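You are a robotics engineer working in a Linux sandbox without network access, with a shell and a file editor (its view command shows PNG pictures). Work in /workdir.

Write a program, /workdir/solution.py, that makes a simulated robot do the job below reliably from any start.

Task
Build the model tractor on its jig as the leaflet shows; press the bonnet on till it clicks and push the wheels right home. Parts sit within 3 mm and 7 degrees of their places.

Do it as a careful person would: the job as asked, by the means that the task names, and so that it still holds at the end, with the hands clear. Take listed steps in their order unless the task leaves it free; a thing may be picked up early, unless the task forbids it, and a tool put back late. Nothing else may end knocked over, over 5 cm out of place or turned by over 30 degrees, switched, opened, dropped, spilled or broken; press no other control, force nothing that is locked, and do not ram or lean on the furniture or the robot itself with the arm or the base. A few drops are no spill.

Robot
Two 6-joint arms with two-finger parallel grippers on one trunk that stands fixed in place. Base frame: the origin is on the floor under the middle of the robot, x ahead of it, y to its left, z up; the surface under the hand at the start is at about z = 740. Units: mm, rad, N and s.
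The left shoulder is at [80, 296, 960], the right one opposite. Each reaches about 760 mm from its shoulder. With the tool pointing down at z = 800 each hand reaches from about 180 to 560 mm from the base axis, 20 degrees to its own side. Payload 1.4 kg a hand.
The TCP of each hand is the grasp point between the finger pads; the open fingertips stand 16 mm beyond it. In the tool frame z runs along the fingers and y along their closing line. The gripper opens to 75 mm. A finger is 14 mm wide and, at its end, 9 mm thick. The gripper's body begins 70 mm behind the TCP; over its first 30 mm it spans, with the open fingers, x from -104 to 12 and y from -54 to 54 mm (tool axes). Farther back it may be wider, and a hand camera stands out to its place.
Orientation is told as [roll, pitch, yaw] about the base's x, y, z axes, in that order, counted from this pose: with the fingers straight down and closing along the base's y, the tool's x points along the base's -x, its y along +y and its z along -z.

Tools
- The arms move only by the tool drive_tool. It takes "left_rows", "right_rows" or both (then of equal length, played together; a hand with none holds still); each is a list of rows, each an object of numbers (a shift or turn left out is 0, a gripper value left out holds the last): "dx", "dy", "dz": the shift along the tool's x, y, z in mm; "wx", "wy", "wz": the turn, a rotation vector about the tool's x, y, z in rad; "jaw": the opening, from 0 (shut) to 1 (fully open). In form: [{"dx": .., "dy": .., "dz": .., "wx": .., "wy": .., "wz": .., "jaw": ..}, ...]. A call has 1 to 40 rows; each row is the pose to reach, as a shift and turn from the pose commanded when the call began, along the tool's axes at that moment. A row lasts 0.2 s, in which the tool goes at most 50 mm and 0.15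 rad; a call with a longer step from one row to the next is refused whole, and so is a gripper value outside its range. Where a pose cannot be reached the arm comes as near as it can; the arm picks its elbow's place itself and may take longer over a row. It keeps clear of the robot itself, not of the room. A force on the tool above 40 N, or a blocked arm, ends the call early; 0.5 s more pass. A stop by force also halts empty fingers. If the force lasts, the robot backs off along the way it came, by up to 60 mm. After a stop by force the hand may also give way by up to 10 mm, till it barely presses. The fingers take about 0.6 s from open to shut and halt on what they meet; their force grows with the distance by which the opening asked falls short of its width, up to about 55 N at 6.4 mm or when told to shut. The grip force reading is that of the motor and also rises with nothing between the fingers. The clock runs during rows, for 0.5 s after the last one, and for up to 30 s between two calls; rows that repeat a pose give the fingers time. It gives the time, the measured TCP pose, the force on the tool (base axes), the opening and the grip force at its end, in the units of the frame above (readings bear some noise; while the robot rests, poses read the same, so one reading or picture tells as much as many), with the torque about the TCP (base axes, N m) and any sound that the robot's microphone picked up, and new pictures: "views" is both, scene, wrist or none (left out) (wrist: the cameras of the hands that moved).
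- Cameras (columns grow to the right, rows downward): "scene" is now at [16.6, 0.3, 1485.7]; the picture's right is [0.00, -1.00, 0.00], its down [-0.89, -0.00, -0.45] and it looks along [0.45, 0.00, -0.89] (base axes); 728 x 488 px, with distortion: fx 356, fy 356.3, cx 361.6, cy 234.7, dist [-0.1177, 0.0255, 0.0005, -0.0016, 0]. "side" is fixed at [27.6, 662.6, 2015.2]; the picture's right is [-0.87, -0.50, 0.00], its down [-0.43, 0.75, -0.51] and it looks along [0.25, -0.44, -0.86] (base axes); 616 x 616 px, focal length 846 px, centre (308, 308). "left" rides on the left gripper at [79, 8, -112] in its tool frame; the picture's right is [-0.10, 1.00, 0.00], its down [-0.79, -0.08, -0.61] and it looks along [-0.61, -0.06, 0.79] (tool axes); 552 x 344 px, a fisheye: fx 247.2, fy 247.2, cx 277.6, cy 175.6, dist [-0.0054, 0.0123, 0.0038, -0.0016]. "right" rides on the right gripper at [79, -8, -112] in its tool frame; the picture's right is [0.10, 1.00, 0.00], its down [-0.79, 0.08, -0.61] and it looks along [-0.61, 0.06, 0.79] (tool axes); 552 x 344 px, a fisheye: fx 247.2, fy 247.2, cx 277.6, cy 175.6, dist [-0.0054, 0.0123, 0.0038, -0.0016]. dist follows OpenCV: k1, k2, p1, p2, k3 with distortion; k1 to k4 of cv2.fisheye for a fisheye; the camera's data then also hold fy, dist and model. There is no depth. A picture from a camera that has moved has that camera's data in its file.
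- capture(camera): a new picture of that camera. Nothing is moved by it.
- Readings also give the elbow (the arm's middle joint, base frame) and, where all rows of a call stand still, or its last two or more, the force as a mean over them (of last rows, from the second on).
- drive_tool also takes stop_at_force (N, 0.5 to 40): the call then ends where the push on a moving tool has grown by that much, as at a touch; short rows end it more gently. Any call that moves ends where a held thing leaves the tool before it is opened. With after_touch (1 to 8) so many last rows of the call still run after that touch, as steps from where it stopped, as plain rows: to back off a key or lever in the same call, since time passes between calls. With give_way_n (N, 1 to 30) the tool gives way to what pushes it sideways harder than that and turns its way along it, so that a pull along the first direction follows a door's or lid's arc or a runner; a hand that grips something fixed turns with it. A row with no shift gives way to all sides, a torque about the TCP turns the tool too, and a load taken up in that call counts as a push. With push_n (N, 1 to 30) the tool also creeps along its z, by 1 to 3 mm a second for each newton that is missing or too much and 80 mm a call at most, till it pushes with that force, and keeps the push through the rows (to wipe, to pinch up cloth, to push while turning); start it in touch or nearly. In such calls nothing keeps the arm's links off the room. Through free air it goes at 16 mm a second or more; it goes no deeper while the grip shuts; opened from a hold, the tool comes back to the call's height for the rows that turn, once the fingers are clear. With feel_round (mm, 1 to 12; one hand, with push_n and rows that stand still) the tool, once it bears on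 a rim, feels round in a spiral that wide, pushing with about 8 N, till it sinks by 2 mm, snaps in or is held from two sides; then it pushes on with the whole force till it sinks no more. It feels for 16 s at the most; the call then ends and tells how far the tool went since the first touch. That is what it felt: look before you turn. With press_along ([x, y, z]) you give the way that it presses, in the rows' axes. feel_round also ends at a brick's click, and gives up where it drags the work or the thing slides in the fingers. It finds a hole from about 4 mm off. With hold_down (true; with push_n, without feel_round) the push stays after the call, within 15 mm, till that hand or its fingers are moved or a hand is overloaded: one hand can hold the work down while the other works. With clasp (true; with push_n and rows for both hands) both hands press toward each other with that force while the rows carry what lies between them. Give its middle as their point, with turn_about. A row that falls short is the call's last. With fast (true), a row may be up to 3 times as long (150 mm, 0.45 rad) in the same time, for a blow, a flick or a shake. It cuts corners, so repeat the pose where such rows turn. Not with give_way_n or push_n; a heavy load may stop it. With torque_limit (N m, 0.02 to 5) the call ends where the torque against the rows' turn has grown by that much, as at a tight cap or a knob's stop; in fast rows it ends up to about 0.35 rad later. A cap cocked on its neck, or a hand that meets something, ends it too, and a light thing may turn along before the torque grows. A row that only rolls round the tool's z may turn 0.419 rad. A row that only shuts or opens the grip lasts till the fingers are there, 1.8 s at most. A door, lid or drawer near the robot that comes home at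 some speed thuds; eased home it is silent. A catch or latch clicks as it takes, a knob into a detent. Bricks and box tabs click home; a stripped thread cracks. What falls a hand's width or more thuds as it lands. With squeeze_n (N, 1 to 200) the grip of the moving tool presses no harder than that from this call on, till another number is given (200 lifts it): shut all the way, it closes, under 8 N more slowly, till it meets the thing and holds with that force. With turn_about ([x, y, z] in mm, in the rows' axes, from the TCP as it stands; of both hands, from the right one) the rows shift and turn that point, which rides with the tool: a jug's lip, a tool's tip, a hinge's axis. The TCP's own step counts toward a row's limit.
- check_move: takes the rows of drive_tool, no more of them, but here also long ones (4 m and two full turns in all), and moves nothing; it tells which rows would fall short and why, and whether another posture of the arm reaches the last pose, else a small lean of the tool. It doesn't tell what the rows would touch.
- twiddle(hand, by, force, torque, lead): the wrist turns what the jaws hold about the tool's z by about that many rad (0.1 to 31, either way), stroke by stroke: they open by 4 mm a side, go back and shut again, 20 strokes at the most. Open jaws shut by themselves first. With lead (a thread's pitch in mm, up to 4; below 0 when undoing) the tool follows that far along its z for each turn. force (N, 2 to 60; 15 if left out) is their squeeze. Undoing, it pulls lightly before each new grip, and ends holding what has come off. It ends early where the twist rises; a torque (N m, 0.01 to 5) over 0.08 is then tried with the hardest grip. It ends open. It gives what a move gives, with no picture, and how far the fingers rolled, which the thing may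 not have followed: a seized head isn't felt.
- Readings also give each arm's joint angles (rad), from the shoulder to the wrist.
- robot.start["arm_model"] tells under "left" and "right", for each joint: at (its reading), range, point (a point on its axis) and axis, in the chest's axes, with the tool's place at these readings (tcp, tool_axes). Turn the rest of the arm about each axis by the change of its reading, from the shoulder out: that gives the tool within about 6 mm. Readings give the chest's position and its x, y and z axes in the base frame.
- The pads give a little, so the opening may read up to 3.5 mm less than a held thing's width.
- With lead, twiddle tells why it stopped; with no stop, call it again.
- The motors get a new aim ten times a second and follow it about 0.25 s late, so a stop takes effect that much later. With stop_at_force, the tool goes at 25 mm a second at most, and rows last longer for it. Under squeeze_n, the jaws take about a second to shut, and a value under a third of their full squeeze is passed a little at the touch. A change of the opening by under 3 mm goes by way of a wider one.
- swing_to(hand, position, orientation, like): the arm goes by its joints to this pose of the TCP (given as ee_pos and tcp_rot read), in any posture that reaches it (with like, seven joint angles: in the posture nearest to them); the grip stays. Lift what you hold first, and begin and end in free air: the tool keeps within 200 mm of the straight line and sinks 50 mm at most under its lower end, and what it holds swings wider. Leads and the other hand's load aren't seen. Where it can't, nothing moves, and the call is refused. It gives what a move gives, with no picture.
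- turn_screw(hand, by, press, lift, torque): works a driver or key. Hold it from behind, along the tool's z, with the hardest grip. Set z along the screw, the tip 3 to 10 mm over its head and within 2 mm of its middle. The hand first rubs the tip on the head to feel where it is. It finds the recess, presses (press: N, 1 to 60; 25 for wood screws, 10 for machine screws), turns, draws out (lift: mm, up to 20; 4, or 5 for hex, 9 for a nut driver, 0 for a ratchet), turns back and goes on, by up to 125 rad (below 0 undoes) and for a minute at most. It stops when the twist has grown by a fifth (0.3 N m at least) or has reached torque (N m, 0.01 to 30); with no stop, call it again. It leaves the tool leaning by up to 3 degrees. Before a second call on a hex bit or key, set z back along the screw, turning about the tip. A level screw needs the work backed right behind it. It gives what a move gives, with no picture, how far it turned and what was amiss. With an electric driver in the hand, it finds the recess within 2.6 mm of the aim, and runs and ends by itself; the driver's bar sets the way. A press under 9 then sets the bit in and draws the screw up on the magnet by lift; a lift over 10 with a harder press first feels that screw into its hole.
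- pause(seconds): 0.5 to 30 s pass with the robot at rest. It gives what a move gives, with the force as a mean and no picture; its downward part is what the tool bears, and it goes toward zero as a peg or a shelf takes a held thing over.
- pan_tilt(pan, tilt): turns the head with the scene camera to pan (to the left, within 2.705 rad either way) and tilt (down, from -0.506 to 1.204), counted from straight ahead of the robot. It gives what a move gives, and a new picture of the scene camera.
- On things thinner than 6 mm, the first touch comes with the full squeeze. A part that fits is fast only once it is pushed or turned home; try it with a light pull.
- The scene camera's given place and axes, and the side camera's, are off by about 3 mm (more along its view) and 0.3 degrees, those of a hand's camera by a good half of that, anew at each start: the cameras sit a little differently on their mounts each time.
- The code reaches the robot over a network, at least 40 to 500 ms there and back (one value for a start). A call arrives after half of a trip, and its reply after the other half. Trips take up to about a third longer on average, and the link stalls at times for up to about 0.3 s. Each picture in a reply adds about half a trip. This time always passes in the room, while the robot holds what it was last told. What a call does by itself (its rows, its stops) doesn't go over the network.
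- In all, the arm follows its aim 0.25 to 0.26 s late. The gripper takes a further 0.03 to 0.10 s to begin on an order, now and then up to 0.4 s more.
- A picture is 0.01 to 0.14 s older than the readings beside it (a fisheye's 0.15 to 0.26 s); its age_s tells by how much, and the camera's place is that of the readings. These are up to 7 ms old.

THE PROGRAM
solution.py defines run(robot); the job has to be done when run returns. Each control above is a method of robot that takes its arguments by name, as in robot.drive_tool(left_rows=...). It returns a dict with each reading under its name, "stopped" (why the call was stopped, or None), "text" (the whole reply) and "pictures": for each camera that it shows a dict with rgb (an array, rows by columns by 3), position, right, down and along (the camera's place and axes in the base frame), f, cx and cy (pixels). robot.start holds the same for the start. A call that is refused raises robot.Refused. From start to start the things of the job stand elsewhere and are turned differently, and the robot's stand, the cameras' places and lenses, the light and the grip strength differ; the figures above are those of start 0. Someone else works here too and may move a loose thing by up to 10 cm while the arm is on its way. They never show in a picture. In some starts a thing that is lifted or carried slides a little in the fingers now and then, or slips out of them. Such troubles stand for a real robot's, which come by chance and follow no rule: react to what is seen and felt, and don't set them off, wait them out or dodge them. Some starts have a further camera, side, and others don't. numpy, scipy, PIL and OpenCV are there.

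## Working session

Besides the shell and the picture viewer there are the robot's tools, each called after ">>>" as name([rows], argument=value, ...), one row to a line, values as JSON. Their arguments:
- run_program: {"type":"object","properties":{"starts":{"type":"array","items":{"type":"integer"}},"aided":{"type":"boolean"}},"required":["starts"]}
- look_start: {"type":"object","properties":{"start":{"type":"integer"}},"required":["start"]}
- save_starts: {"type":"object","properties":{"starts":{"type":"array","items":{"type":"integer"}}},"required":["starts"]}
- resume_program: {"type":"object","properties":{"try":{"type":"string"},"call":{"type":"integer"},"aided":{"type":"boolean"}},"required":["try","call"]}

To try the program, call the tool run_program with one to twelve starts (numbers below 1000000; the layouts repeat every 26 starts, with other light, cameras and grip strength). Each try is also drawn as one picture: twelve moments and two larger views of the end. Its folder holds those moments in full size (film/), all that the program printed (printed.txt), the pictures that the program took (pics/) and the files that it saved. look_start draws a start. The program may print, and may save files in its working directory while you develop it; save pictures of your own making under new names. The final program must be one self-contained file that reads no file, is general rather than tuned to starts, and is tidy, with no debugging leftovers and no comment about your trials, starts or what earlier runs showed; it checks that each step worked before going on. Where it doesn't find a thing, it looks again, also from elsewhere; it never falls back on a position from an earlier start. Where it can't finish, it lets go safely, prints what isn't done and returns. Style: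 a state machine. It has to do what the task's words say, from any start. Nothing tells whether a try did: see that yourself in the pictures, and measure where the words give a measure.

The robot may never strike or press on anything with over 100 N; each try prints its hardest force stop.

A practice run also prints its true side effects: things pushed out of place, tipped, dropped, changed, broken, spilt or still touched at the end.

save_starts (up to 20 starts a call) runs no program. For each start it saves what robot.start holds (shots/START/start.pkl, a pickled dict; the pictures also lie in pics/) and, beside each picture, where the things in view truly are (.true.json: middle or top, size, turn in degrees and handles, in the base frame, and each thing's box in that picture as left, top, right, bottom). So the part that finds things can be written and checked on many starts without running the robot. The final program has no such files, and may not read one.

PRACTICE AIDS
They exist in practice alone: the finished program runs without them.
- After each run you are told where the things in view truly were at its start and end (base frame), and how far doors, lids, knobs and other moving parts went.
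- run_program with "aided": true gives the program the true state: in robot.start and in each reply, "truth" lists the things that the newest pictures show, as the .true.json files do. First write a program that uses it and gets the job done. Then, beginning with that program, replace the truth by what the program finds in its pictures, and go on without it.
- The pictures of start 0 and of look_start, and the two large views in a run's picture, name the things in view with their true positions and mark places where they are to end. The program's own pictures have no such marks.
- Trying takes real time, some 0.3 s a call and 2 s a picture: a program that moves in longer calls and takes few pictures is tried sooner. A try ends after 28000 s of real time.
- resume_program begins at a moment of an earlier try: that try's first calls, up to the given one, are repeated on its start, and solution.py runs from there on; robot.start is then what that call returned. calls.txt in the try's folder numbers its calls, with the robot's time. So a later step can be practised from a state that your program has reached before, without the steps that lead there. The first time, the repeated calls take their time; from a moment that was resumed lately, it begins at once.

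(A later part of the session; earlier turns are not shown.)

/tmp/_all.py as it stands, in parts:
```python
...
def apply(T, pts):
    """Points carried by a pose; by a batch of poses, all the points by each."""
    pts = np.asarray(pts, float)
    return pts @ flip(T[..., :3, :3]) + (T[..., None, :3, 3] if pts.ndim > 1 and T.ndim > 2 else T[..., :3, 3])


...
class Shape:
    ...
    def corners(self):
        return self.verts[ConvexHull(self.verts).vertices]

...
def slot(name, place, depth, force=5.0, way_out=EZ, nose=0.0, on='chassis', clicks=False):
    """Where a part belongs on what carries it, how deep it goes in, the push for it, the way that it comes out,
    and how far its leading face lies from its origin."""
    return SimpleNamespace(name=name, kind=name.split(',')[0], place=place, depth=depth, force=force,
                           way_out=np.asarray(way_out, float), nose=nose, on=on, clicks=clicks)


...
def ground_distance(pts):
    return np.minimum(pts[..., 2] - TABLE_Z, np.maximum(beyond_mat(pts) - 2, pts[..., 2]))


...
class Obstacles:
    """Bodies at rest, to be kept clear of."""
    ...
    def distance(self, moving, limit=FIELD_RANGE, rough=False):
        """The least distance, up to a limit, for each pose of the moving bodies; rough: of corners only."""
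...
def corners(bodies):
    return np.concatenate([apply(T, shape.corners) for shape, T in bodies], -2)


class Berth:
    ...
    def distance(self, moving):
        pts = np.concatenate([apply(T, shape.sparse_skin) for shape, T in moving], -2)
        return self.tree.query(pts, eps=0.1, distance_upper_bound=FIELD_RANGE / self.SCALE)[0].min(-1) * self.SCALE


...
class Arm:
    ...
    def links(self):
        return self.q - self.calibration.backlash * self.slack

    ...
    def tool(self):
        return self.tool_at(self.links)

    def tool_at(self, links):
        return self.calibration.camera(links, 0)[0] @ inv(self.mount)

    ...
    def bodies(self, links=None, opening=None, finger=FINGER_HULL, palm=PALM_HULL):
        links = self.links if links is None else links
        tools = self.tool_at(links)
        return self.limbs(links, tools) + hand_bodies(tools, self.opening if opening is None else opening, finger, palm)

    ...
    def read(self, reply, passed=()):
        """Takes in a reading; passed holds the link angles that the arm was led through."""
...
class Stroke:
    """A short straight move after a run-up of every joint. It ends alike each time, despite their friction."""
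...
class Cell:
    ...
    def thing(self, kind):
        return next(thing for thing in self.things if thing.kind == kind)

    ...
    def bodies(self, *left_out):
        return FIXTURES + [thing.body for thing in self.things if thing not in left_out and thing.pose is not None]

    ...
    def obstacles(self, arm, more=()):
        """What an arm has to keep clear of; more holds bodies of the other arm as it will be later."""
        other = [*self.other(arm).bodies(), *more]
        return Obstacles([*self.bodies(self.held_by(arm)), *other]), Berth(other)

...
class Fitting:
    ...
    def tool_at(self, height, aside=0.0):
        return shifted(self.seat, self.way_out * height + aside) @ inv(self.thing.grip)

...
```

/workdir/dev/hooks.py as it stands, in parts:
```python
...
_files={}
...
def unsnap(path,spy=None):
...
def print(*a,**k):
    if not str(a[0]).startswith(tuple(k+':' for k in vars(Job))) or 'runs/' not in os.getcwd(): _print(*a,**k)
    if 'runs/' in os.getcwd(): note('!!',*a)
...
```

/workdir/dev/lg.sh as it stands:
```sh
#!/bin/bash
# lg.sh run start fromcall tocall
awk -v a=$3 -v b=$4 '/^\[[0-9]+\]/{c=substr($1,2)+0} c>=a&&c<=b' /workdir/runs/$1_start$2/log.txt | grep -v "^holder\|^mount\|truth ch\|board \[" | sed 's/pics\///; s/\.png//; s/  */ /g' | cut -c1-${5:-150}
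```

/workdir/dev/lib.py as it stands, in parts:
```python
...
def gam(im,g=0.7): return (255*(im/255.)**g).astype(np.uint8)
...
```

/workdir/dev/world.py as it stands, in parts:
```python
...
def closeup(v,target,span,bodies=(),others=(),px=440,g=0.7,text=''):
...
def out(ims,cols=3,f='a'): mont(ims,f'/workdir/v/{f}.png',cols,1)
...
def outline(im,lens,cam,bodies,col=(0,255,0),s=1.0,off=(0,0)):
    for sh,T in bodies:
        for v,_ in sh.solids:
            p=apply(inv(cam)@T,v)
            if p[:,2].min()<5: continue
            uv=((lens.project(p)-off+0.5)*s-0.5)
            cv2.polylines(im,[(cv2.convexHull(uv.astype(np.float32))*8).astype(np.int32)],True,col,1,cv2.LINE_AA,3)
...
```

```bash
cd /workdir; dev/lg.sh 028 1 791 960 130 | grep -v "reach\|refit\|plan" | head -50; echo; dev/lg.sh 028 6 470 900 120 | grep  "peck\|press\|^!!\|hover" | tail -32
```

```text
[799] recover rear wheel, right
 finds (-0.5 0.8 1.3|-18.9 0.2 -0.5) 0.80 116 853_right
[802] insert rear wheel, right
 grip (0.3 -0.6 -1.4|-1.8 -0.2 0.3) [70.6 71.1 70.9] 318 861_left
[810] enter rear wheel, right
 hover [31.2 -0.3 0.6|-0.1 0.2 -0.3] 0.70 bias [ 1.8 -0.2 0.8] [ 0. 0.2 -0.3] base (0.1 0.1 0.0|-0.0 -0.0 -0.3) 2
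 peck [-0. 0. 0.] -1.5 [-0. -0.4 0.3] [22.7 -0.6 0.3|-0.3 -0.3 -0.1] 0.71 869_left
 peck [ 0. 0.1 -0.1] 0.2 [-0. -0.5 -1. ] [24.4 -0.7 -0.8|-0.4 -0.6 -0.2] 0.70 873_left
 peck [0. 0.3 0. ] -0.5 [0. 0.1 0.1] [23.7 -0.1 0.2|-0.7 -0.6 -0.2] 0.69 877_left
 peck [ 0. 0.3 -0.1] -3.1 [-0. -0.3 -0.1] [21.1 -0.4 -0.1|-0.3 -0.3 -0.1] 0.71 881_left
[830] push_home rear wheel, right
 pressed 3 [-0.2 -0.4 0.2|-0.3 0.1 0.1] 0.68 [7.6, -1.1, -2.1] base (-0.1 0.5 0.0|-0.0 0.0 -0.2) 885_left
[834] release rear wheel, right
 seating rear wheel, right [-0.0 -0.3 -0.6|0.4 0.4 -0.1] 0.72 155 892_left
[840] tick_off rear wheel, right
[840] choose rear wheel, left
[845] examine rear wheel, left
 identify rear wheel rear wheel q0.79 e0.60 (-79.9 -189.8 41.4|89.9 -0.6 -0.6)
[851] take rear wheel, left
 width 21.0 of 20.5 (1.0 -0.9 0.4|-0.1 -0.3 0.5)
 grip (-0.4 0.2 0.5|0.0 0.1 0.0) [64.9 64.6 58.5] 103 916_right
[864] insert rear wheel, left
 grip (0.3 -0.4 -0.3|1.4 -0.3 0.1) [69.3 68.9 68.6] 210 925_left
[873] enter rear wheel, left
 hover [-26.1 -1.1 -1.2|-0.6 -0.1 -0.2] 0.68 bias [ 2.8 -0.9 -0.6] [-0.7 0. -0.4] base (-0.4 0.4 0.0|-0.0 -0.0 -0.2) 2
 peck [-0. 0. 0.] -0.3 [0. 0.1 0.6] [-23.9 0.0 0.6|0.5 0.3 0.2] 0.65 933_left
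 peck [-0. 0. -0.1] 0.4 [-0. 0.3 -0.2] [-24.6 0.1 -0.0|0.2 0.7 0.2] 0.66 938_left
 peck [-0. -0.3 -0.1] 0.3 [-0. 0.3 0.2] [-24.5 0.1 0.3|0.3 0.7 0.4] 0.66 942_left
 peck [-0. -0.4 -0.1] -0.0 [ 0. -0.2 0.1] [-24.2 -0.4 0.2|0.5 0.6 0.6] 0.66 946_left
 peck [-0. -0.4 -0.4] -0.1 [-0. 0.1 0.2] [-24.1 -0.1 0.3|0.6 0.6 0.3] 0.65 950_left
 peck [-0. -0.4 -0.6] -0.2 [ 0. -0.2 0.2] [-24.0 -0.4 0.3|0.7 0.5 0.4] 0.66 954_left
 peck [-0. -0.3 -0.7] 1.3 [-0. 1.1 -2.3] [-25.5 0.8 -2.2|0.3 0.5 0.6] 0.67 958_left
 peck [-0. -0.3 -0.7] 1.2 [-0. -0.9 -2.4] [-25.4 -1.1 -2.2|0.3 0.7 0.5] 0.66 962_left
 peck [-0. -0.4 -0.6] 0.0 [-0. 0.1 -0. ] [-24.2 -0.0 0.2|0.3 0.8 0.5] 0.63 966_left
 peck [-0. -0.4 -0.6] -0.2 [0. 0.1 0.3] [-24.0 -0.1 0.4|0.5 0.8 0.4] 0.65 970_left
 peck [-0. -0.4 -0.7] -0.2 [-0. 0.2 0.2] [-24.0 -0.0 0.3|0.4 0.6 0.4] 0.66 974_left
 peck [-0. -0.4 -0.7] 1.3 [-0. -0.9 -3. ] [-25.5 -1.1 -2.8|0.1 0.9 0.4] 0.64 978_left
 peck [-0. -0.4 -0.7] 1.3 [ 0. -0.8 -1.8] [-25.5 -1.0 -1.6|0.3 0.7 0.2] 0.64 982_left
 peck [-0. -0.4 -0.6] -0.0 [-0. 0.1 0. ] [-24.2 -0.1 0.1|0.5 0.6 0.6] 0.64 986_left
!! enter: the rear wheel does not go in
[933] recover rear wheel, left
 finds (0.2 1.1 0.6|-0.3 -0.3 -0.2) 0.68 105 989_right
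[936] insert rear wheel, left
 grip (0.3 -1.2 -0.9|0.7 0.0 0.4) [72.9 73.1 72.8] 245 999_left
[945] enter rear wheel, left
 hover [-27.7 -0.6 -0.3|-0.5 -0.0 0.1] 0.72 bias [ 1.4 -0.3 -0.4] [-0.5 -0. -0.2] base (0.3 -0.0 0.3|-0.1 0.1 0.1) 2
 peck [ 0. 0. -0.] -3.5 [ 0. -0.5 0.7] [-20.7 -0.6 0.7|-0.1 -0.3 -0.1] 0.70 1007_left
[953] push_home rear wheel, left
 pressed 3 [-0.6 -0.8 2.0|0.1 0.9 -0.1] 0.62 [-5.1, 0.2, 1.4] base (0.8 0.0 0.2|-0.0 0.1 0.1) 1011_left
[957] release rear wheel, left

 peck [0. 0. 0.] 3.0 [ 0. -0.2 -0.5] [19.4 -0.2 -0.4|0.0 -0.6 -0.3] 0.61 716_right
 peck [-0. 0.1 0.1] 2.7 [ 0. -0.8 0. ] [19.2 -0.8 0.2|0.0 -0.8 -0.3] 0.59 720_right
 peck [-0. 0.1 0.1] 2.9 [ 0. -0.7 0.1] [19.3 -0.6 0.2|0.0 -0.8 -0.3] 0.57 725_right
 peck [-0. 0.3 0.1] 2.1 [-0. 0.7 -1.4] [18.5 0.8 -1.3|-0.0 -0.4 -0.3] 0.57 729_right
 peck [-0. 0.3 0.1] 2.8 [ 0. -0.5 0.7] [19.2 -0.4 0.8|0.1 -1.0 -0.2] 0.56 733_right
 peck [-0. 0.3 0.1] 2.8 [-0. 0.5 0. ] [19.2 0.6 0.1|0.1 -0.7 -0.4] 0.57 737_right
 peck [-0. 0.3 0.1] 3.1 [-0. 1.3 -0.9] [19.5 1.4 -0.8|-0.0 -0.5 -0.4] 0.58 741_right
 peck [-0. 0.3 0.3] 2.8 [-0. 0.2 -0.7] [19.2 0.3 -0.6|-0.0 -0.5 -0.6] 0.57 745_right
 peck [-0. 0.3 0.4] 3.3 [-0. -0.1 1.4] [19.7 -0.0 1.5|-0.1 -0.4 -0.2] 0.58 749_right
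 peck [-0. 0.3 0.4] 3.3 [-0. 0.3 0.4] [19.7 0.3 0.5|-0.1 -0.4 -0.3] 0.57 753_right
 peck [-0. 0.6 0.3] 2.4 [-0. 0.9 -2. ] [18.8 1.0 -1.9|-0.1 -0.5 -0.4] 0.56 757_right
 peck [-0. 0.6 0.3] 1.1 [-0. 0.5 2.4] [17.5 0.5 2.4|0.2 0.6 -0.2] 0.58 761_right
!! enter: the front wheel does not go in
 hover [25.8 -0.1 2.2|0.0 0.2 0.0] 0.58 bias [3. 0.5 2.5] [0. 0.1 0.1] base (-0.7 -0.3 0.1|0.0 -0.1 0.1) 2
 peck [ 0. -0. 0.] -3.6 [ 0. -1.4 0.2] [12.8 -1.5 0.2|0.1 -0.6 -0.9] 0.60 820_right
 pressed 3 [8.9 -0.3 5.1|-0.2 -2.0 0.2] 0.46 [9.1, -1.2, -2.2] base (0.1 0.4 -0.0|-0.0 0.0 0.1) 824_right
!! push_home: the front wheel has missed its slot
 hover [24.3 -0.5 1.5|0.9 -0.3 -0.3] 0.63 bias [ 2.5 -0.5 1.6] [ 0.9 -0.3 -0.1] base (-0.5 0.1 0.1|0.1 -0.0 0.1) 2
 peck [-0. 0. 0.] -3.2 [ 0. -1.1 1. ] [13.2 -1.1 1.0|-0.4 0.5 -1.0] 0.48 843_right
 pressed 3 [7.0 0.2 3.6|0.7 -2.9 -0.2] 0.50 [11.2, 1.1, -3.1] base (0.1 0.3 0.1|0.1 0.0 0.4) 848_right
 pressed 5 [3.6 0.7 3.9|0.3 -2.0 -0.1] 0.49 [1.4, -1.3, 1.6] base (0.2 0.3 0.1|0.1 0.1 0.3) 852_right
!! push_home: the front wheel has missed its slot
 hover [27.2 -1.4 0.6|-0.1 0.0 0.1] 0.57 bias [ 5.5 -1.6 0.6] [-0.2 0. 0.1] base (0.2 0.2 0.0|-0.0 -0.0 0.6) 2
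 peck [0. 0. 0.] -1.1 [-0. 0.1 0.1] [15.3 0.3 0.1|-0.1 0.2 -0.2] 0.64 871_right
 peck [ 0. -0.1 -0.1] -1.6 [ 0. -0.2 -0.2] [14.8 -0.1 -0.1|-0.1 -0.2 -0.2] 0.65 875_right
 peck [-0. 0.1 -0. ] -1.8 [-0. 0.1 0. ] [14.6 0.2 0.0|-0.0 -0.2 -0.2] 0.66 879_right
 peck [ 0. -0.3 0.5] 0.3 [-0. 0.4 0.8] [16.7 0.6 1.0|-0.2 -0.8 -0.1] 0.65 883_right
 peck [-0. 0.1 -0.6] -2.3 [ 0. -0. -0.1] [14.1 0.1 -0.0|-0.1 -0.1 -0.2] 0.64 887_right
 pressed 3 [0.4 0.3 -0.3|0.4 0.4 -0.2] 0.54 [10.3, -0.1, -1.9] base (0.2 0.2 0.1|-0.1 0.0 0.6) 891_right
 hover [-22.1 2.5 -1.0|0.2 0.7 0.1] 0.65 bias [-0.6 2.8 -0.9] [0.3 0.5 0.2] base (-0.2 0.3 0.1|0.0 0.0 0.3) 2
 peck [ 0. 0. -0.] -3.8 [-0. -0.6 0. ] [-12.6 -0.6 0.0|0.0 -0.1 0.2] 0.67 954_right
 pressed 3 [-0.4 -0.3 0.2|0.0 0.9 0.2] 0.62 [-7.9, -2.0, 2.0] base (0.1 0.2 0.1|0.0 0.0 -0.4) 958_right
```

```bash
cd /workdir; cat dev/e3.py; grep -n "def fit_edges" -A62 src/50_*
```

```text
exec(open('/workdir/dev/world.py').read())
ims=[]
for f in sys.argv[2:]:
    job=unsnap(f'/workdir/runs/{sys.argv[1]}/snap_{f}*.pkl')[0]; c=job.cell; p=job.part; base=c.thing(job.todo[0].on)
    for v in c.views[-2:]:
        ims.append(closeup(v,job.fitting.nose(p.pose),60,[p.body,base.body],c.bodies(),px=420)); ims.append(closeup(v,job.fitting.nose(p.pose),60,[],c.bodies(),px=420))
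out(ims,4)
126:def fit_edges(shape, guess, views, others, prior):
127-    """The pose near a guess that suits the views, with its covariance and the share of its edges found."""
128-    spread = np.linalg.cholesky(np.linalg.inv(prior))
129-    T, nudges = guess, SCATTER @ spread.T
130-    wide = 2.5 * (size(spread[:3]).max() + shape.radius * size(spread[3:]).max() / 2)
131-    for doubt, widths in ((wide, (2.5, 2.0, 1.5, 1.2, 1.0, 1.0)), (0, (1.2, 1.0, 0.8, 0.8))):
132-        traces = [view.trace(shape, T, others, doubt) for view in views]
133-        J, places, odds, lengths = map(np.concatenate, zip(*traces))
134-        weights = np.concatenate([trace[3] * view.trust / (1 + trace[3].sum() / 60) for view, trace in zip(views, traces)])
135-        squares = (J[:, :, None] * J[:, None]).reshape(-1, 36)
136-        for width in widths:
137-            misses = places - (nudges @ J.T)[..., None]
138-            near = odds * np.exp(-0.5 * np.minimum((misses / width) ** 2, 50))
139-            total, off = near.sum(-1), gap(T, guess) - nudges
140-            share = weights / (total + 0.15) / width ** 2
141-            H = prior + ((share * total) @ squares).reshape(-1, 6, 6)
142-            pull = (share * (near * misses).sum(-1)) @ J + off @ prior
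143-            nudges = nudges + 1.3 * np.linalg.solve(H, pull[..., None])[..., 0]
144-        best = np.argmax(np.log(total + 0.15) @ weights - ((off @ prior) * off).sum(1) / 2)
145-        T, nudges = nudged(T, nudges[best]), np.zeros((1, 6))
146-    return SimpleNamespace(pose=T, doubt=np.linalg.inv(H[0]), length=lengths.sum(),
147-                           share=(total[0] / (total[0] + 0.15)) @ lengths / (lengths.sum() + 1e-9))
```

```bash
cd /workdir; dev/lg.sh 028 6 440 520 140 | head -30; ls runs/028_start6/snap_0[4-8]* | sed 's/.*snap_//; s/.pkl//' | tr '\n' ' '
```

```text
[443] push_home mudguard, left
 pressed 5 [0.1 0.8 -1.2|0.1 -1.0 -0.9] 0.60 [-1.3, -1.6, 8.1] base (-0.9 0.9 0.1|-0.1 -0.2 -0.2) 492_right
[447] release mudguard, left
 seating mudguard, left [0.2 -0.3 0.9|0.1 -4.2 -0.0] 0.65 166 498_right
[453] tick_off mudguard, left
[453] choose front wheel, right
 plan 3.8 take/right hand_over/right insert/left
 plan 5.0 take/right hand_over/right insert/left
[458] examine front wheel, right
 identify front wheel front wheel q0.65 e0.69 (135.4 -135.0 23.4|90.0 0.4 -0.1)
 plan 3.8 take/right hand_over/right insert/left
[466] take front wheel, right
 refit (0.2 -0.0 0.2|-0.0 -0.3 0.1) 0.61 176 515_right
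 reach [-0.5 0.5 -4.2] [-0. 0.1 0.2]
 reach [0.5 0.2 1.9] [-0.1 -0.3 0. ]
 width 46.6 of 46.2 (1.6 -0.3 1.3|-0.0 0.3 -0.1)
 grip (-0.1 0.0 -0.3|-0.0 -0.1 0.0) [57. 57. 56.] 171 523_right
 plan 3.8 hand_over/right insert/left
[477] hand_over front wheel, right
 grip (0.4 0.2 0.0|-0.0 0.4 0.0) [53.5 53.1 53.4] 171 527_right
 refit (-3.8 -0.4 0.3|0.0 0.2 -0.2) 0.13 39 530_left
!! hand_over: the front wheel is not where it was
[483] recover front wheel, right
 finds (-1.0 -0.2 -0.4|5.2 -1.5 4.1) 0.56 165 531_right
 plan 3.9 hand_over/right insert/left
[484] hand_over front wheel, right
 grip (-0.5 -0.2 -0.1|-0.1 -0.9 0.1) [57.6 57.8 58.4] 165 536_right
 refit (5.4 -0.8 0.4|-0.0 1.2 -0.9) 0.60 70 539_left
 reach [-0.4 -0.9 -0.1] [0.5 0.1 0. ]
 width 12.7 of 11.9 (-0.9 -0.9 -1.2|0.3 0.0 -0.0)
0412_plan 0412_take 0421_insert 0421_plan 0427_enter 0443_push_home 0447_release 0453_choose 0453_tick_off 0458_examine 0466_plan 0466_take 0477_hand_over 0477_plan 0483_recover 0484_hand_over 0484_plan 0499_insert 0499_plan 0507_enter 0567_recover 0570_insert 0570_plan 0578_enter 0638_recover 0641_insert 0641_plan 0649_enter 0709_recover 0712_hand_over 0712_plan 0731_hand_over 0731_plan 0750_insert 0750_plan 0758_enter 0766_push_home 0770_recover 0773_insert 0773_plan 0781_enter 0789_push_home 0797_recover 0800_insert 0800_plan 0808_enter 0832_push_home 0836_release 0842_choose 0842_tick_off 0847_examine 0855_plan 0855_take 0866_hand_over 0866_plan 0881_insert 0881_plan 0889_enter 0897_push_home 
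```

```bash
cd /workdir; dev/lg.sh 028 6 484 507 140 | sed -n 5,14p; OMP_NUM_THREADS=1 python3 dev/e3.py 028_start6 0567 0766 0770
```

```text
 width 12.7 of 11.9 (-0.9 -0.9 -1.2|0.3 0.0 -0.0)
 grip (0.6 1.5 1.6|0.1 0.1 -0.0) [70.3 70.4 52.7] 74 546_left
 plan 0.1 insert/left
[499] insert front wheel, right
 grip (-0.1 1.7 0.1|-0.6 0.2 -0.1) [61.8 61.9 62.1] 105 555_right
[507] enter front wheel, right
 hover [21.0 2.2 -4.5|0.1 0.5 -0.2] 0.54 bias [-0.4 2.3 -4.6] [ 0.1 0.4 -0. ] base (-0.0 -0.1 0.2|0.0 -0.1 -0.3) 2
 peck [-0. 0. 0.] 0.5 [-0. 0. 1.4] [16.9 -0.0 1.5|0.4 -0.4 -0.3] 0.55 563_right
 peck [-0. 0. 0.] 0.5 [ 0. -0.5 -0.2] [16.9 -0.5 -0.1|0.4 -0.8 -0.1] 0.54 567_right
 peck [0. 0.1 0. ] 0.6 [-0. 1.2 0.3] [17.0 1.2 0.4|0.4 -0.6 0.1] 0.56 571_right
```

View /workdir/v/a.png

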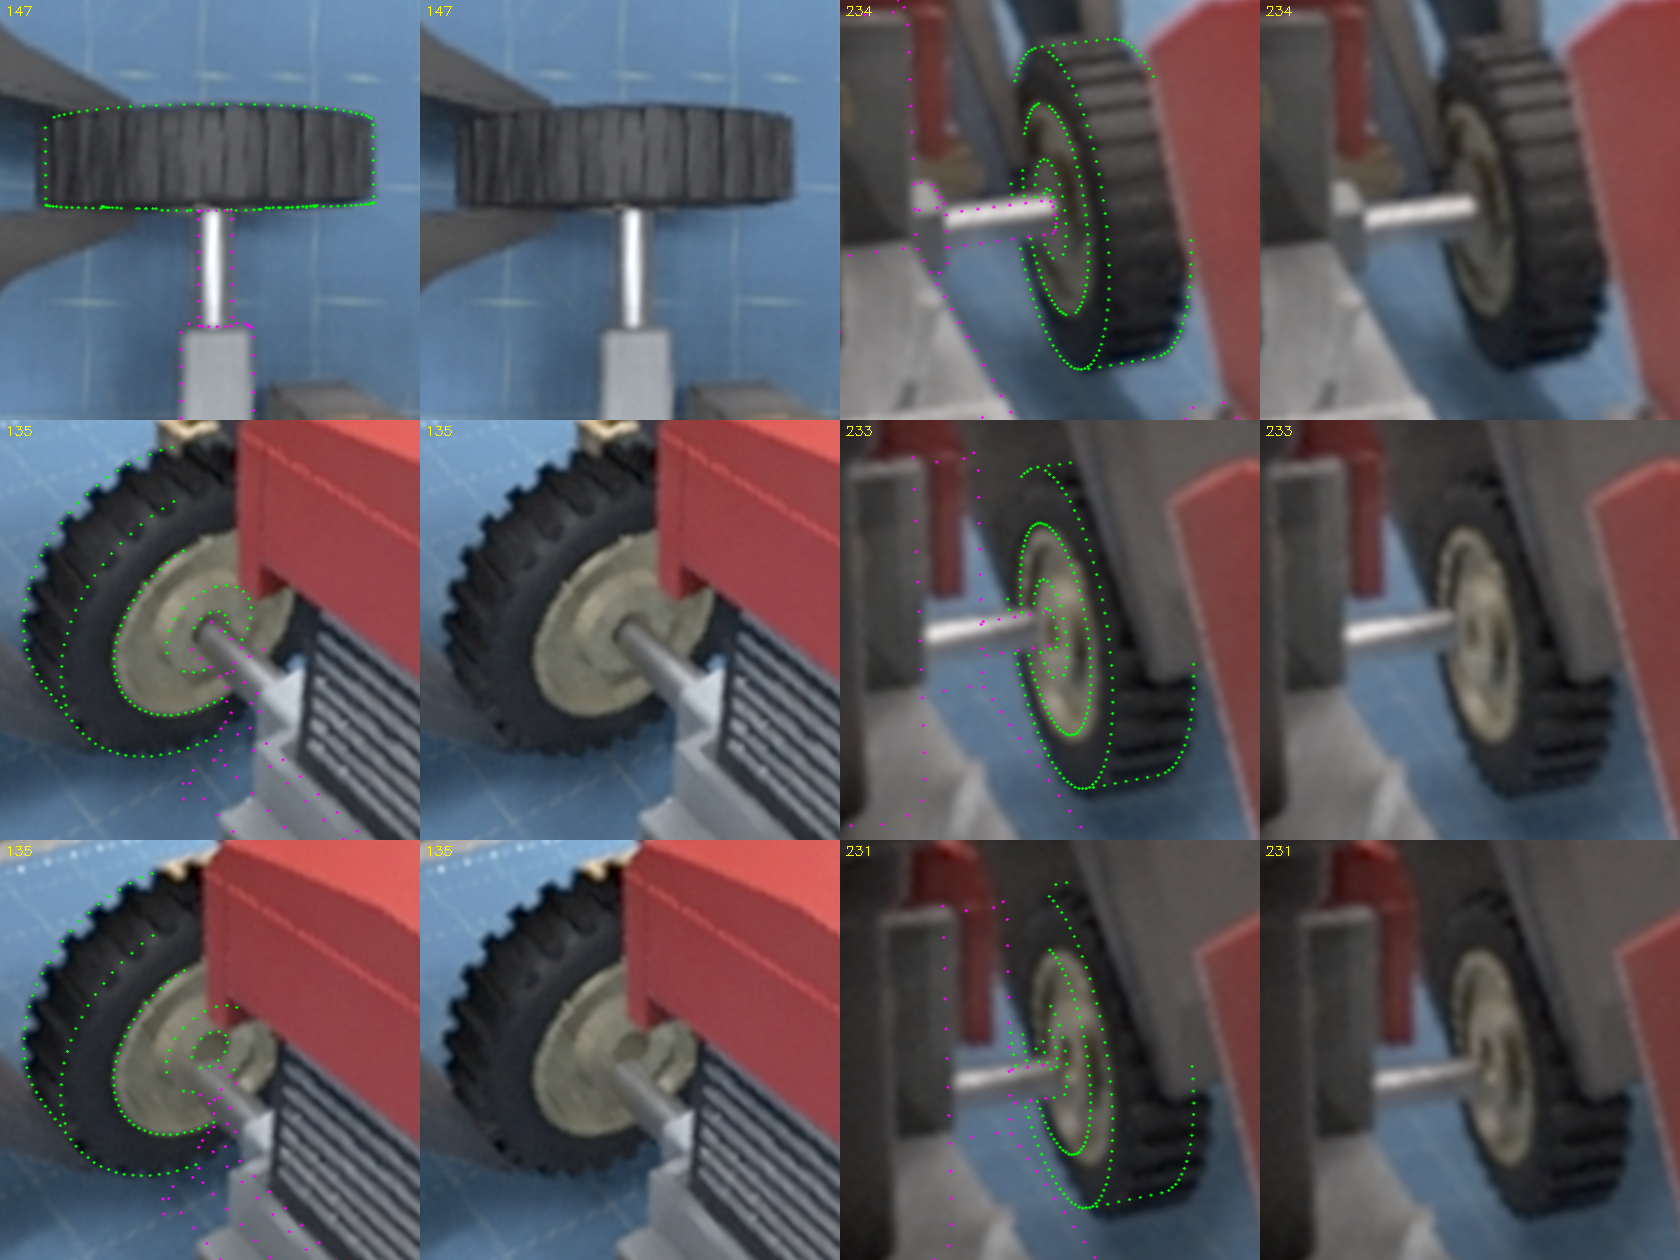

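```bash
cd /workdir; grep -n "board \[" runs/028_start6/log.txt | tail -5; grep -n "board \[" runs/028_start19/log.txt | tail -5; dev/lg.sh 028 6 507 710 100 | grep "peck\|hover" | awk '{printf "%s ", ($1=="hover")?"\nH":$0}' | sed 's/peck \[[^]]*\] //g; s/\[[^]]*|[^]]*\] 0\.[0-9]* //g; s/_right//g'; echo; cat > dev/t.py <<'EOF'
exec(open('/workdir/dev/world.py').read())
for f in ('0567','0638','0709','0766'):
    job=unsnap(f'/workdir/runs/028_start6/snap_{f}*.pkl')[0]; c=job.cell
    print(f,''.join('1' if v.trust==1 else '0' for v in c.views))
EOF
OMP_NUM_THREADS=1 python3 dev/t.py; cat src/25_*; grep -n "def locate_camera" -A32 src/30_*
```

```text
205:  board [ 0.4 -0. ] 0.03
240:  board [ 0.2 -0. ] 0.04
391:  board [6.7 0.6] -0.48
423:  board [-0. -0.] 0.02
459:  board [-0.  0.] 0.01
591:  board [-0.3 -0.1] -0.01
603:  board [-0.3 -0.1] -0.01
611:  board [-0.3 -0.1] -0.02
619:  board [-0.3 -0.1] -0.01
627:  board [-0.2 -0.1] -0.01

H  0.5 [-0. 0. 1.4] 563  0.5 [ 0. -0.5 -0.2] 567  0.6 [-0. 1.2 0.3] 571  0.7 [ 0. -0.1 -0.5] 575  0.7 [-0. 0.8 -0.8] 579  -0.4 [-0. -0. 0.9] 583  -0.9 [-0. 0.1 0.3] 588  0.2 [ 0. -0.7 -0.3] 592  -0.0 [-0. 0.6 -0.2] 596  -0.1 [ 0. -0.8 0.2] 600  0.9 [-0. 0.7 -1.9] 604  0.9 [ 0. -2. -0.9] 608  -1.1 [ 0. -0.2 -0.4] 612  0.1 [-0. 0.8 0.4] 616 
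H  2.3 [ 0. -0.8 -4.9] 636  2.7 [ 0. -0.2 -0.6] 640  2.3 [ 0. -0.3 1.1] 644  2.6 [-0. 0.7 -2.2] 648  1.9 [0. 0.2 1.5] 652  2.5 [-0. 0.9 -2.1] 656  2.7 [ 0. -1.1 -0.7] 660  3.1 [ 0. -0.4 1. ] 664  2.8 [-0. 0.7 1. ] 668  2.5 [-0. 0.1 -3.3] 672  2.5 [-0. 0.7 -1.6] 677  2.2 [-0. 0.7 -0.1] 681  2.1 [-0. 0.8 -0.2] 685  2.7 [ 0. -1. -0.9] 689 
H  3.1 [ 0. -0.2 -1.8] 708  2.6 [ 0. -0.8 -1.9] 712  3.0 [ 0. -0.2 -0.5] 716  2.7 [ 0. -0.8 0. ] 720  2.9 [ 0. -0.7 0.1] 725  2.1 [-0. 0.7 -1.4] 729  2.8 [ 0. -0.5 0.7] 733  2.8 [-0. 0.5 0. ] 737  3.1 [-0. 1.3 -0.9] 741  2.8 [-0. 0.2 -0.7] 745  3.3 [-0. -0.1 1.4] 749  3.3 [-0. 0.3 0.4] 753  2.4 [-0. 0.9 -2. ] 757  1.1 [-0. 0.5 2.4] 761 
0567 1111111011111111111111111111111111111111
0638 1111111111111111111111111111111111111111
0709 1111111111111111111111111111111111111111
0766 1111111111111111111111111111011101000010
class Calibration:
    """Where a hand's camera truly is (board frame) at given joint readings; learns from located pictures."""

    JOINT_SD = np.array([0.04, 0.01, 0.005, 0.0015, 0.01, 0.01, 0.01])
    RIGID_SD = np.repeat([6.0, 0.012, 2.0, 0.004, 1.5], [3, 3, 3, 3, 2])
    BACKLASH = np.array([3.0, 1.0, 1.0, 1.5, 2.0, 3.0]) * 1e-3
    NOISE = np.diag(np.repeat([0.4, 0.0016], 3) ** 2)

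    def __init__(self, chain, mount, board):
        self.chain, self.mount, self.from_base = chain, mount, inv(board)
        self.terms = np.zeros(6 * len(self.JOINT_SD) + len(self.RIGID_SD))
        self.doubt = np.eye(len(self.terms))
        self.samples, self.rest = [], np.zeros(6)

    @property
    def backlash(self):
        learnt = self.terms[:-len(self.RIGID_SD)].reshape(6, -1)[:, 3] * self.JOINT_SD[3]
        return np.maximum(self.BACKLASH - learnt, 3e-4)

    def model(self, q, slack):
        """Camera poses, their slopes for the joints and for the rigid terms, and the joint terms' factors."""
        T, axes, points = self.chain.frames(q)
        load = np.cross(axes, apply(T, (-40, 0, -110))[..., None, :] - points)[..., 2]
        for joint, end, weight in ((1, 2, 1.5), (1, 3, 1.0), (2, 3, 1.0)):
            load[..., joint] += weight * np.cross(axes[..., joint, :], points[..., end, :] - points[..., joint, :])[..., 2]
        factors = np.stack([np.ones_like(q), load / 100, np.tanh(load / 5), slack + 0 * q, q - self.chain.at,
                            np.sin(q), np.cos(q)], -1) * self.JOINT_SD
        offsets = (factors * self.terms[:-len(self.RIGID_SD)].reshape(6, -1)).sum(-1) - self.BACKLASH * slack
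        T, axes, points = self.chain.frames(q + offsets)
        R = self.from_base[:3, :3]
        cam, axes, points = self.from_base @ T @ self.mount, axes @ R.T, apply(self.from_base, points)
        eye = cam[..., None, :3, 3]
        J = flip(np.concatenate([np.cross(axes, eye - points), axes], -1))
        rigid = np.zeros(J.shape[:-1] + self.RIGID_SD.shape)
        rigid[..., :6] = np.eye(6)
        rigid[..., :3, 3:6] = flip(np.cross(np.eye(3), eye - points[..., :1, :]))
        rigid[..., :3, 6:9] = rigid[..., 3:, 9:12] = cam[..., :3, :3]
        rigid[..., :3, 12:] = flip(unit(np.diff(points[..., 1:4, :], axis=-2)))
        rigid *= self.RIGID_SD
        return nudged(cam, rigid @ self.terms[-len(self.RIGID_SD):]), J, rigid, factors

    def slopes(self, q, slack):
        """Camera poses, and their slopes for all the learnt terms."""
        cam, J, rigid, factors = self.model(q, slack)
        return cam, np.concatenate([(J[..., None] * factors[..., None, :, :]).reshape(J.shape[:-1] + (-1,)), rigid], -1)

    def camera(self, q, slack):
        """The model, put right near the posture of the last picture."""
        cam, J = self.model(q, slack)[:2]
        if self.samples:
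            cam = nudged(cam, self.rest * np.exp(-8 * ((q - self.samples[-1][0]) ** 2).sum(-1, keepdims=True)))
        return cam, J

    def spread(self, q, slack):
        slopes = self.slopes(q, slack)[1]
        return slopes @ self.doubt @ slopes.T + self.NOISE

    def learn(self, q, slack, cam, information):
        weight = np.linalg.inv(self.NOISE + np.linalg.inv(information + 1e-6 * np.eye(6)))
        self.refit(self.samples[-119:] + [(q, slack, cam, weight)])

    def refit(self, samples):
        self.samples = samples
        qs, slacks, cams, weights = map(np.array, zip(*samples))
        for _ in range(3 if len(qs) < 6 else 1):
            guess, slopes = self.slopes(qs, slacks)
            miss = gap(guess, cams)
            odd = np.einsum('ni,nij,nj->n', miss, weights, miss) * (len(qs) > 12)
            pull = (weights @ slopes / np.sqrt(np.maximum(odd / 25, 1))[:, None, None]).reshape(-1, len(self.terms))
            self.doubt = np.linalg.inv(pull.T @ slopes.reshape(pull.shape) + np.eye(len(self.terms)))
            self.terms = self.terms + self.doubt @ (pull.T @ miss.ravel() - self.terms)
        self.rest = gap(self.model(qs[-1], slacks[-1])[0], cams[-1])
135:def locate_camera(rgb, lens, guess, spread):
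136-    """The camera's pose and its information from the grid, given a guess with its covariance; None if unsure."""
137-    grid = Grid(rgb, lens)
138-    if len(grid.rays) < 150:
139-        return None
140-    shift_sd, turn_sd = (np.sqrt(np.linalg.eigvalsh(block)[-1]) for block in (spread[:3, :3], spread[3:, 3:]))
141-    starts = [guess] if shift_sd < 2.5 else []
142-    if shift_sd > 0.9:
143-        starts += grid.search(guess, 1.5 * min(5, round(np.degrees(turn_sd) * 1.6 + 1)))
144-    if not starts:
145-        return None
146-    cam, support, H = max((grid.settle(start) for start in starts), key=lambda fit: fit[1])
147-    weight = np.linalg.inv(spread + np.linalg.inv(H / 4 + 1e-6 * np.eye(6)))
148-
149-    def surprise(T):
150-        return np.einsum('...i,ij,...j', gap(guess, T), weight, gap(guess, T))
151-
152-    cells = shifted(cam, np.mgrid[-2:3, -2:3, :1].reshape(3, -1).T * (*PITCH, 0))
153-    fits = [grid.settle(cell, (2.5, 1.5, 1.5, 1.5)) for cell in cells[surprise(cells) < surprise(cells).min() + 25]]
154-    cam, support, H = fits[0] if len(fits) == 1 else max(
155-        fits, key=lambda fit: fit[1] / 10 + outline_score(grid.mask, lens, fit[0]) - surprise(fit[0]))
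156-    if support < max(100, 0.3 * len(grid.terms(cam, 1.5)[0])) or surprise(cam) > (40 if apart(guess, cam)[0] > 5 else 400):
157-        return None
158-    return cam, H / 4
159-
160-
161-def locate_head(picture, guess):
162-    """The head camera's pose from the grid, given a close guess; None if unsure."""
163-    grid = Grid(picture['rgb'], Lens(picture))
164-    if len(grid.rays) < 300:
165-        return None
166-    cam, support, _ = max((grid.settle(shifted(guess, EZ * dz), (3, 2.5, 2, 2, 1.5, 1.5, 1.2, 1.2)) for dz in (-7, 0, 7)),
167-                          key=lambda fit: fit[1])
```

```bash
cd /workdir; cat > dev/t.py <<'EOF'
exec(open('/workdir/dev/world.py').read())
job=unsnap(f'/workdir/runs/028_start6/snap_0766*.pkl')[0]; c=job.cell
ims=[]
for v in c.views[-16:]:
    im=gam(v.rgb[:,:,::-1].copy(),0.7); outline(im,v.lens,v.cam,[c.chassis.body]); cv2.putText(im,'%s %.1f'%(_files[id(v.rgb)][1][-14:] if id(v.rgb) in _files else '',v.trust),(5,20),0,0.6,(0,255,255),2); ims.append(cv2.resize(im,None,fx=0.75,fy=0.75,interpolation=cv2.INTER_AREA))
out(ims,4)
EOF
OMP_NUM_THREADS=1 python3 dev/t.py;  dev/lg.sh 028 6 709 760 140
```

```text
[709] recover front wheel, right
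 finds (-0.2 -4.1 0.9|28.8 -0.6 -0.4) 0.74 71 764_left
 plan 7.4 insert/left
 plan 6.2 hand_over/left hand_over/right insert/left
[712] hand_over front wheel, right
 grip (0.1 0.4 -0.2|0.1 -0.1 -0.0) [71.2 76.8 56.3] 69 772_left
 refit (3.4 2.7 -1.9|-0.0 0.6 -2.3) 0.49 96 775_right
 reach [-0.9 -1.3 1.2] [-0.2 -0.4 -0.2]
 reach [1. 0.1 1.3] [ 0.5 -0.2 0.3]
 width 12.5 of 11.9 (-1.0 -3.6 1.3|0.8 -0.6 1.1)
 grip (0.0 -1.3 -1.0|-0.5 -0.2 -0.2) [65. 64.8 64.3] 88 784_right
 plan 3.0 hand_over/right insert/left
[731] hand_over front wheel, right
 grip (-0.2 -0.0 0.2|-0.2 0.0 -0.1) [65.3 64. 64.1] 85 789_right
 refit (-3.1 -0.5 -1.7|-0.0 0.0 0.2) 0.66 158 792_left
 reach [ 5.2 -3.3 10.9] [-1.7 -1.7 0. ]
 reach [ 1.9 -0.7 5.4] [-0.8 -0.6 0.2]
 reach [ 0.4 -0.2 0. ] [-0.1 -0.1 -0.1]
 width 46.6 of 46.2 (0.0 0.2 -0.2|-0.2 0.0 -0.0)
 grip (-2.9 0.9 0.1|-0.0 -0.0 0.3) [62.5 62.5 62.2] 203 803_left
 plan 0.0 insert/left
[750] insert front wheel, right
 grip (-0.6 -0.5 0.1|-0.0 -0.0 -0.1) [53.3 52.5 47.8] 316 812_right
[758] enter front wheel, right
 hover [25.8 -0.1 2.2|0.0 0.2 0.0] 0.58 bias [3. 0.5 2.5] [0. 0.1 0.1] base (-0.7 -0.3 0.1|0.0 -0.1 0.1) 2
 peck [ 0. -0. 0.] -3.6 [ 0. -1.4 0.2] [12.8 -1.5 0.2|0.1 -0.6 -0.9] 0.60 820_right
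```

View /workdir/v/a.png

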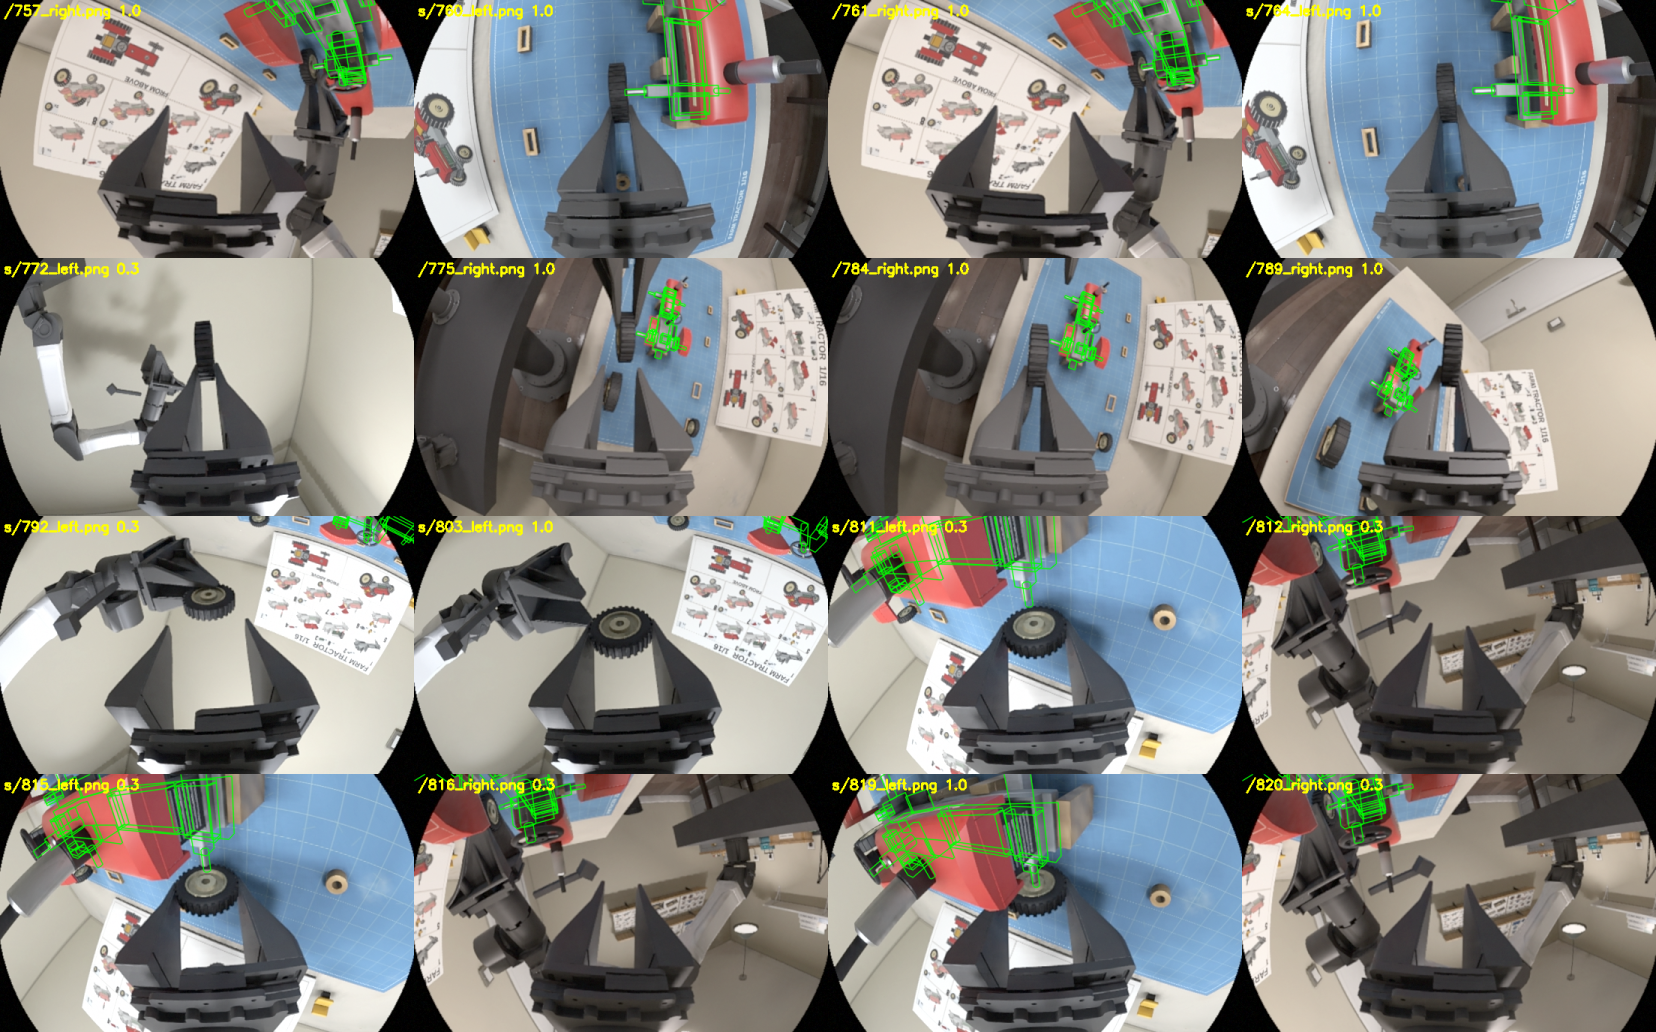

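```bash
cd /workdir; cat > dev/t.py <<'EOF'
exec(open('/workdir/dev/world.py').read())
for d in sorted(glob.glob('/workdir/runs/028_start*')):
    o=[]
    for f in sorted(glob.glob(d+'/snap_*_enter.pkl')):
        job=unsnap(f)[0]; c=job.cell; F=job.fitting; a=F.arm
        try: st=Stroke(a,F.tool_at(F.slot.depth+5),F.way_out,F.hover-5)
        except Setback: continue
        ob=c.obstacles(a); links=np.array([st.path[0],st.start]); mv=a.bodies(links); load=[(F.thing.shape,mv[-1][1]@F.thing.grip)]
        g=ground_distance(corners(mv+load)).min(-1); t=ob[0].distance(mv+load)
        if min(g[0],t[0])<8: o.append('%s %s g%.0f/%.0f t%.0f/%.0f'%(f[-14:-10],F.slot.name[:7],*g,*t))
    print(d[-7:],' | '.join(o))
EOF
OMP_NUM_THREADS=1 python3 dev/t.py;  dev/lg.sh 028 6 125 216 150 | grep -v "plan\|reach\|refit"
```

```text
_start0 0107 engine g72/72 t7/6 | 0534 mudguar g60/58 t8/13 | 0783 rear wh g7/9 t16/14
_start1 0618 front w g5/9 t13/15 | 0739 rear wh g10/9 t8/7 | 0873 rear wh g4/9 t19/19 | 0945 rear wh g4/9 t9/11
start19 0129 engine g76/72 t7/6 | 0835 mudguar g62/59 t7/13 | 0883 front w g10/9 t-3/-4
start23 0107 engine g74/72 t7/6 | 0515 front w g10/9 t-2/-3
_start3 0107 engine g73/72 t7/6 | 0599 front w g9/8 t3/2
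_start6 0106 engine g74/72 t8/6 | 0578 front w g4/9 t6/9 | 0781 front w g-4/-1 t5/8 | 0808 front w g7/9 t11/2 | 1060 rear wh g7/9 t18/17
[129] examine bonnet
 identify bonnet bonnet q0.88 e0.71 (-45.9 172.6 0.1|0.2 -0.0 118.0)
[137] take bonnet
 width 35.7 of 36.2 (1.4 -0.1 0.5|-0.1 0.1 -0.0)
 grip (0.0 -1.5 -1.2|3.3 -0.0 -0.3) [56.9 56.9 57.4] 172 177_left
[148] insert bonnet
 grip (0.0 3.2 1.1|-3.4 0.1 -0.0) [67. 67. 67.4] 300 184_right
[154] enter bonnet
 hover [-1.0 0.3 18.8|-0.2 -0.4 0.1] 0.64 bias [-1.1 0.5 -0. ] [-0.1 -0.3 0. ] base (-0.3 0.2 0.0|0.0 0.0 -0.3) 2
 peck [ 0. 0. -0.] -3.8 [ 0.5 -1.7 -0. ] [0.5 -1.7 10.2|0.0 0.3 -0.1] 0.65 192_right
[162] push_home bonnet
 >> 164 heard: snap
 pressed 14 [0.1 0.2 -0.0|-0.2 -0.3 0.0] 0.63 [4.0, -2.1, 12.3] base (-0.4 -0.0 0.3|-0.1 -0.1 -0.1) 196_right
[166] release bonnet
 seating bonnet [0.4 0.1 0.1|0.3 -0.5 0.1] 0.71 332 203_right
[172] tick_off bonnet
[172] choose exhaust
[177] take exhaust
 width 10.0 of 11.6 (0.9 0.6 -0.7|-0.1 -0.0 -0.1)
 grip (-0.2 -1.1 1.8|0.2 -0.2 -0.0) [57.7 46.6 26.9] 65 217_left
[186] insert exhaust
 grip (0.2 0.8 0.7|-1.4 -0.1 0.0) [60.3 59.6 46.1] 88 224_right
[192] enter exhaust
 hover [-0.8 1.4 14.0|0.2 0.1 0.2] 0.61 bias [-0.5 0.7 -0.5] [0.4 0.3 0.2] base (-0.3 0.2 0.0|0.0 -0.0 -0.1) 2
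 >> 198 heard: pop
 peck [ 0. 0. -0.] -3.2 [0.2 0.5 0. ] [0.2 0.5 6.4|-0.2 -0.3 0.2] 0.60 232_right
[200] push_home exhaust
 >> 202 heard: snap
 pressed 5 [-0.5 0.4 -0.0|1.2 -0.4 -1.1] 0.67 [-0.5, 1.1, 8.3] base (-0.3 0.2 0.0|0.0 -0.0 -0.1) 237_right
[204] release exhaust
 >> 206 heard: pop
 seating exhaust [-0.1 -0.2 0.2|0.3 -2.5 0.4] 0.64 123 243_right
[210] tick_off exhaust
[210] choose seat
[215] examine seat
 identify seat seat q0.87 e0.66 (260.5 246.2 -9.8|-0.8 -0.7 99.5)
```

```bash
cd /workdir; grep -oh "heard: [a-z ,;]*" runs/*/log.txt | sort | uniq -c; cat > dev/t.py <<'EOF'
exec(open('/workdir/dev/world.py').read())
ims=[]
job=unsnap('/workdir/runs/028_start6/snap_0638*.pkl')[0]; c=job.cell; a=job.part.hand
mv=a.bodies(a.links[None])
for i,b in enumerate(mv):
    ds=[Obstacles([o]).distance([b])[0] for o in c.bodies(job.part)]; k=int(np.argmin(ds))
    if ds[k]<15 or ground_distance(corners([b])).min()<15: print(i,'%.1f'%ds[k],c.bodies(job.part)[k][1][:3,3],'ground %.1f'%ground_distance(corners([b])).min())
print(a.tool.round(2))
for s,f in ((0,'exhaust'),(1,'exhaust'),(6,'exhaust'),(23,'exhaust')):
    for p in sorted(glob.glob(f'/workdir/runs/028_start{s}/snap_*_enter.pkl')):
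        job=unsnap(p)[0]
        if job.todo[0].name==f:
            c=job.cell; t=job.part
            for v in c.views[-2:]:
                ims.append(closeup(v,apply(t.pose,(0,0,22)),70,[t.body],c.bodies(),px=400))
            break
out(ims,4)
EOF
OMP_NUM_THREADS=1 python3 dev/t.py
```

```text
      3 heard: pop
      9 heard: snap
      1 heard: snap 
      1 heard: thud
6 4.6 [ 0.1 -0.3  0.2] ground 24.6
7 14.2 [ 0.1 -0.3  0.2] ground 21.8
[[ 0.1 -1.  -0.1 58.2]
 [-0.8 -0.  -0.5 91.6]
 [ 0.5  0.1 -0.8 41. ]
 [ 0.   0.   0.   1. ]]
```

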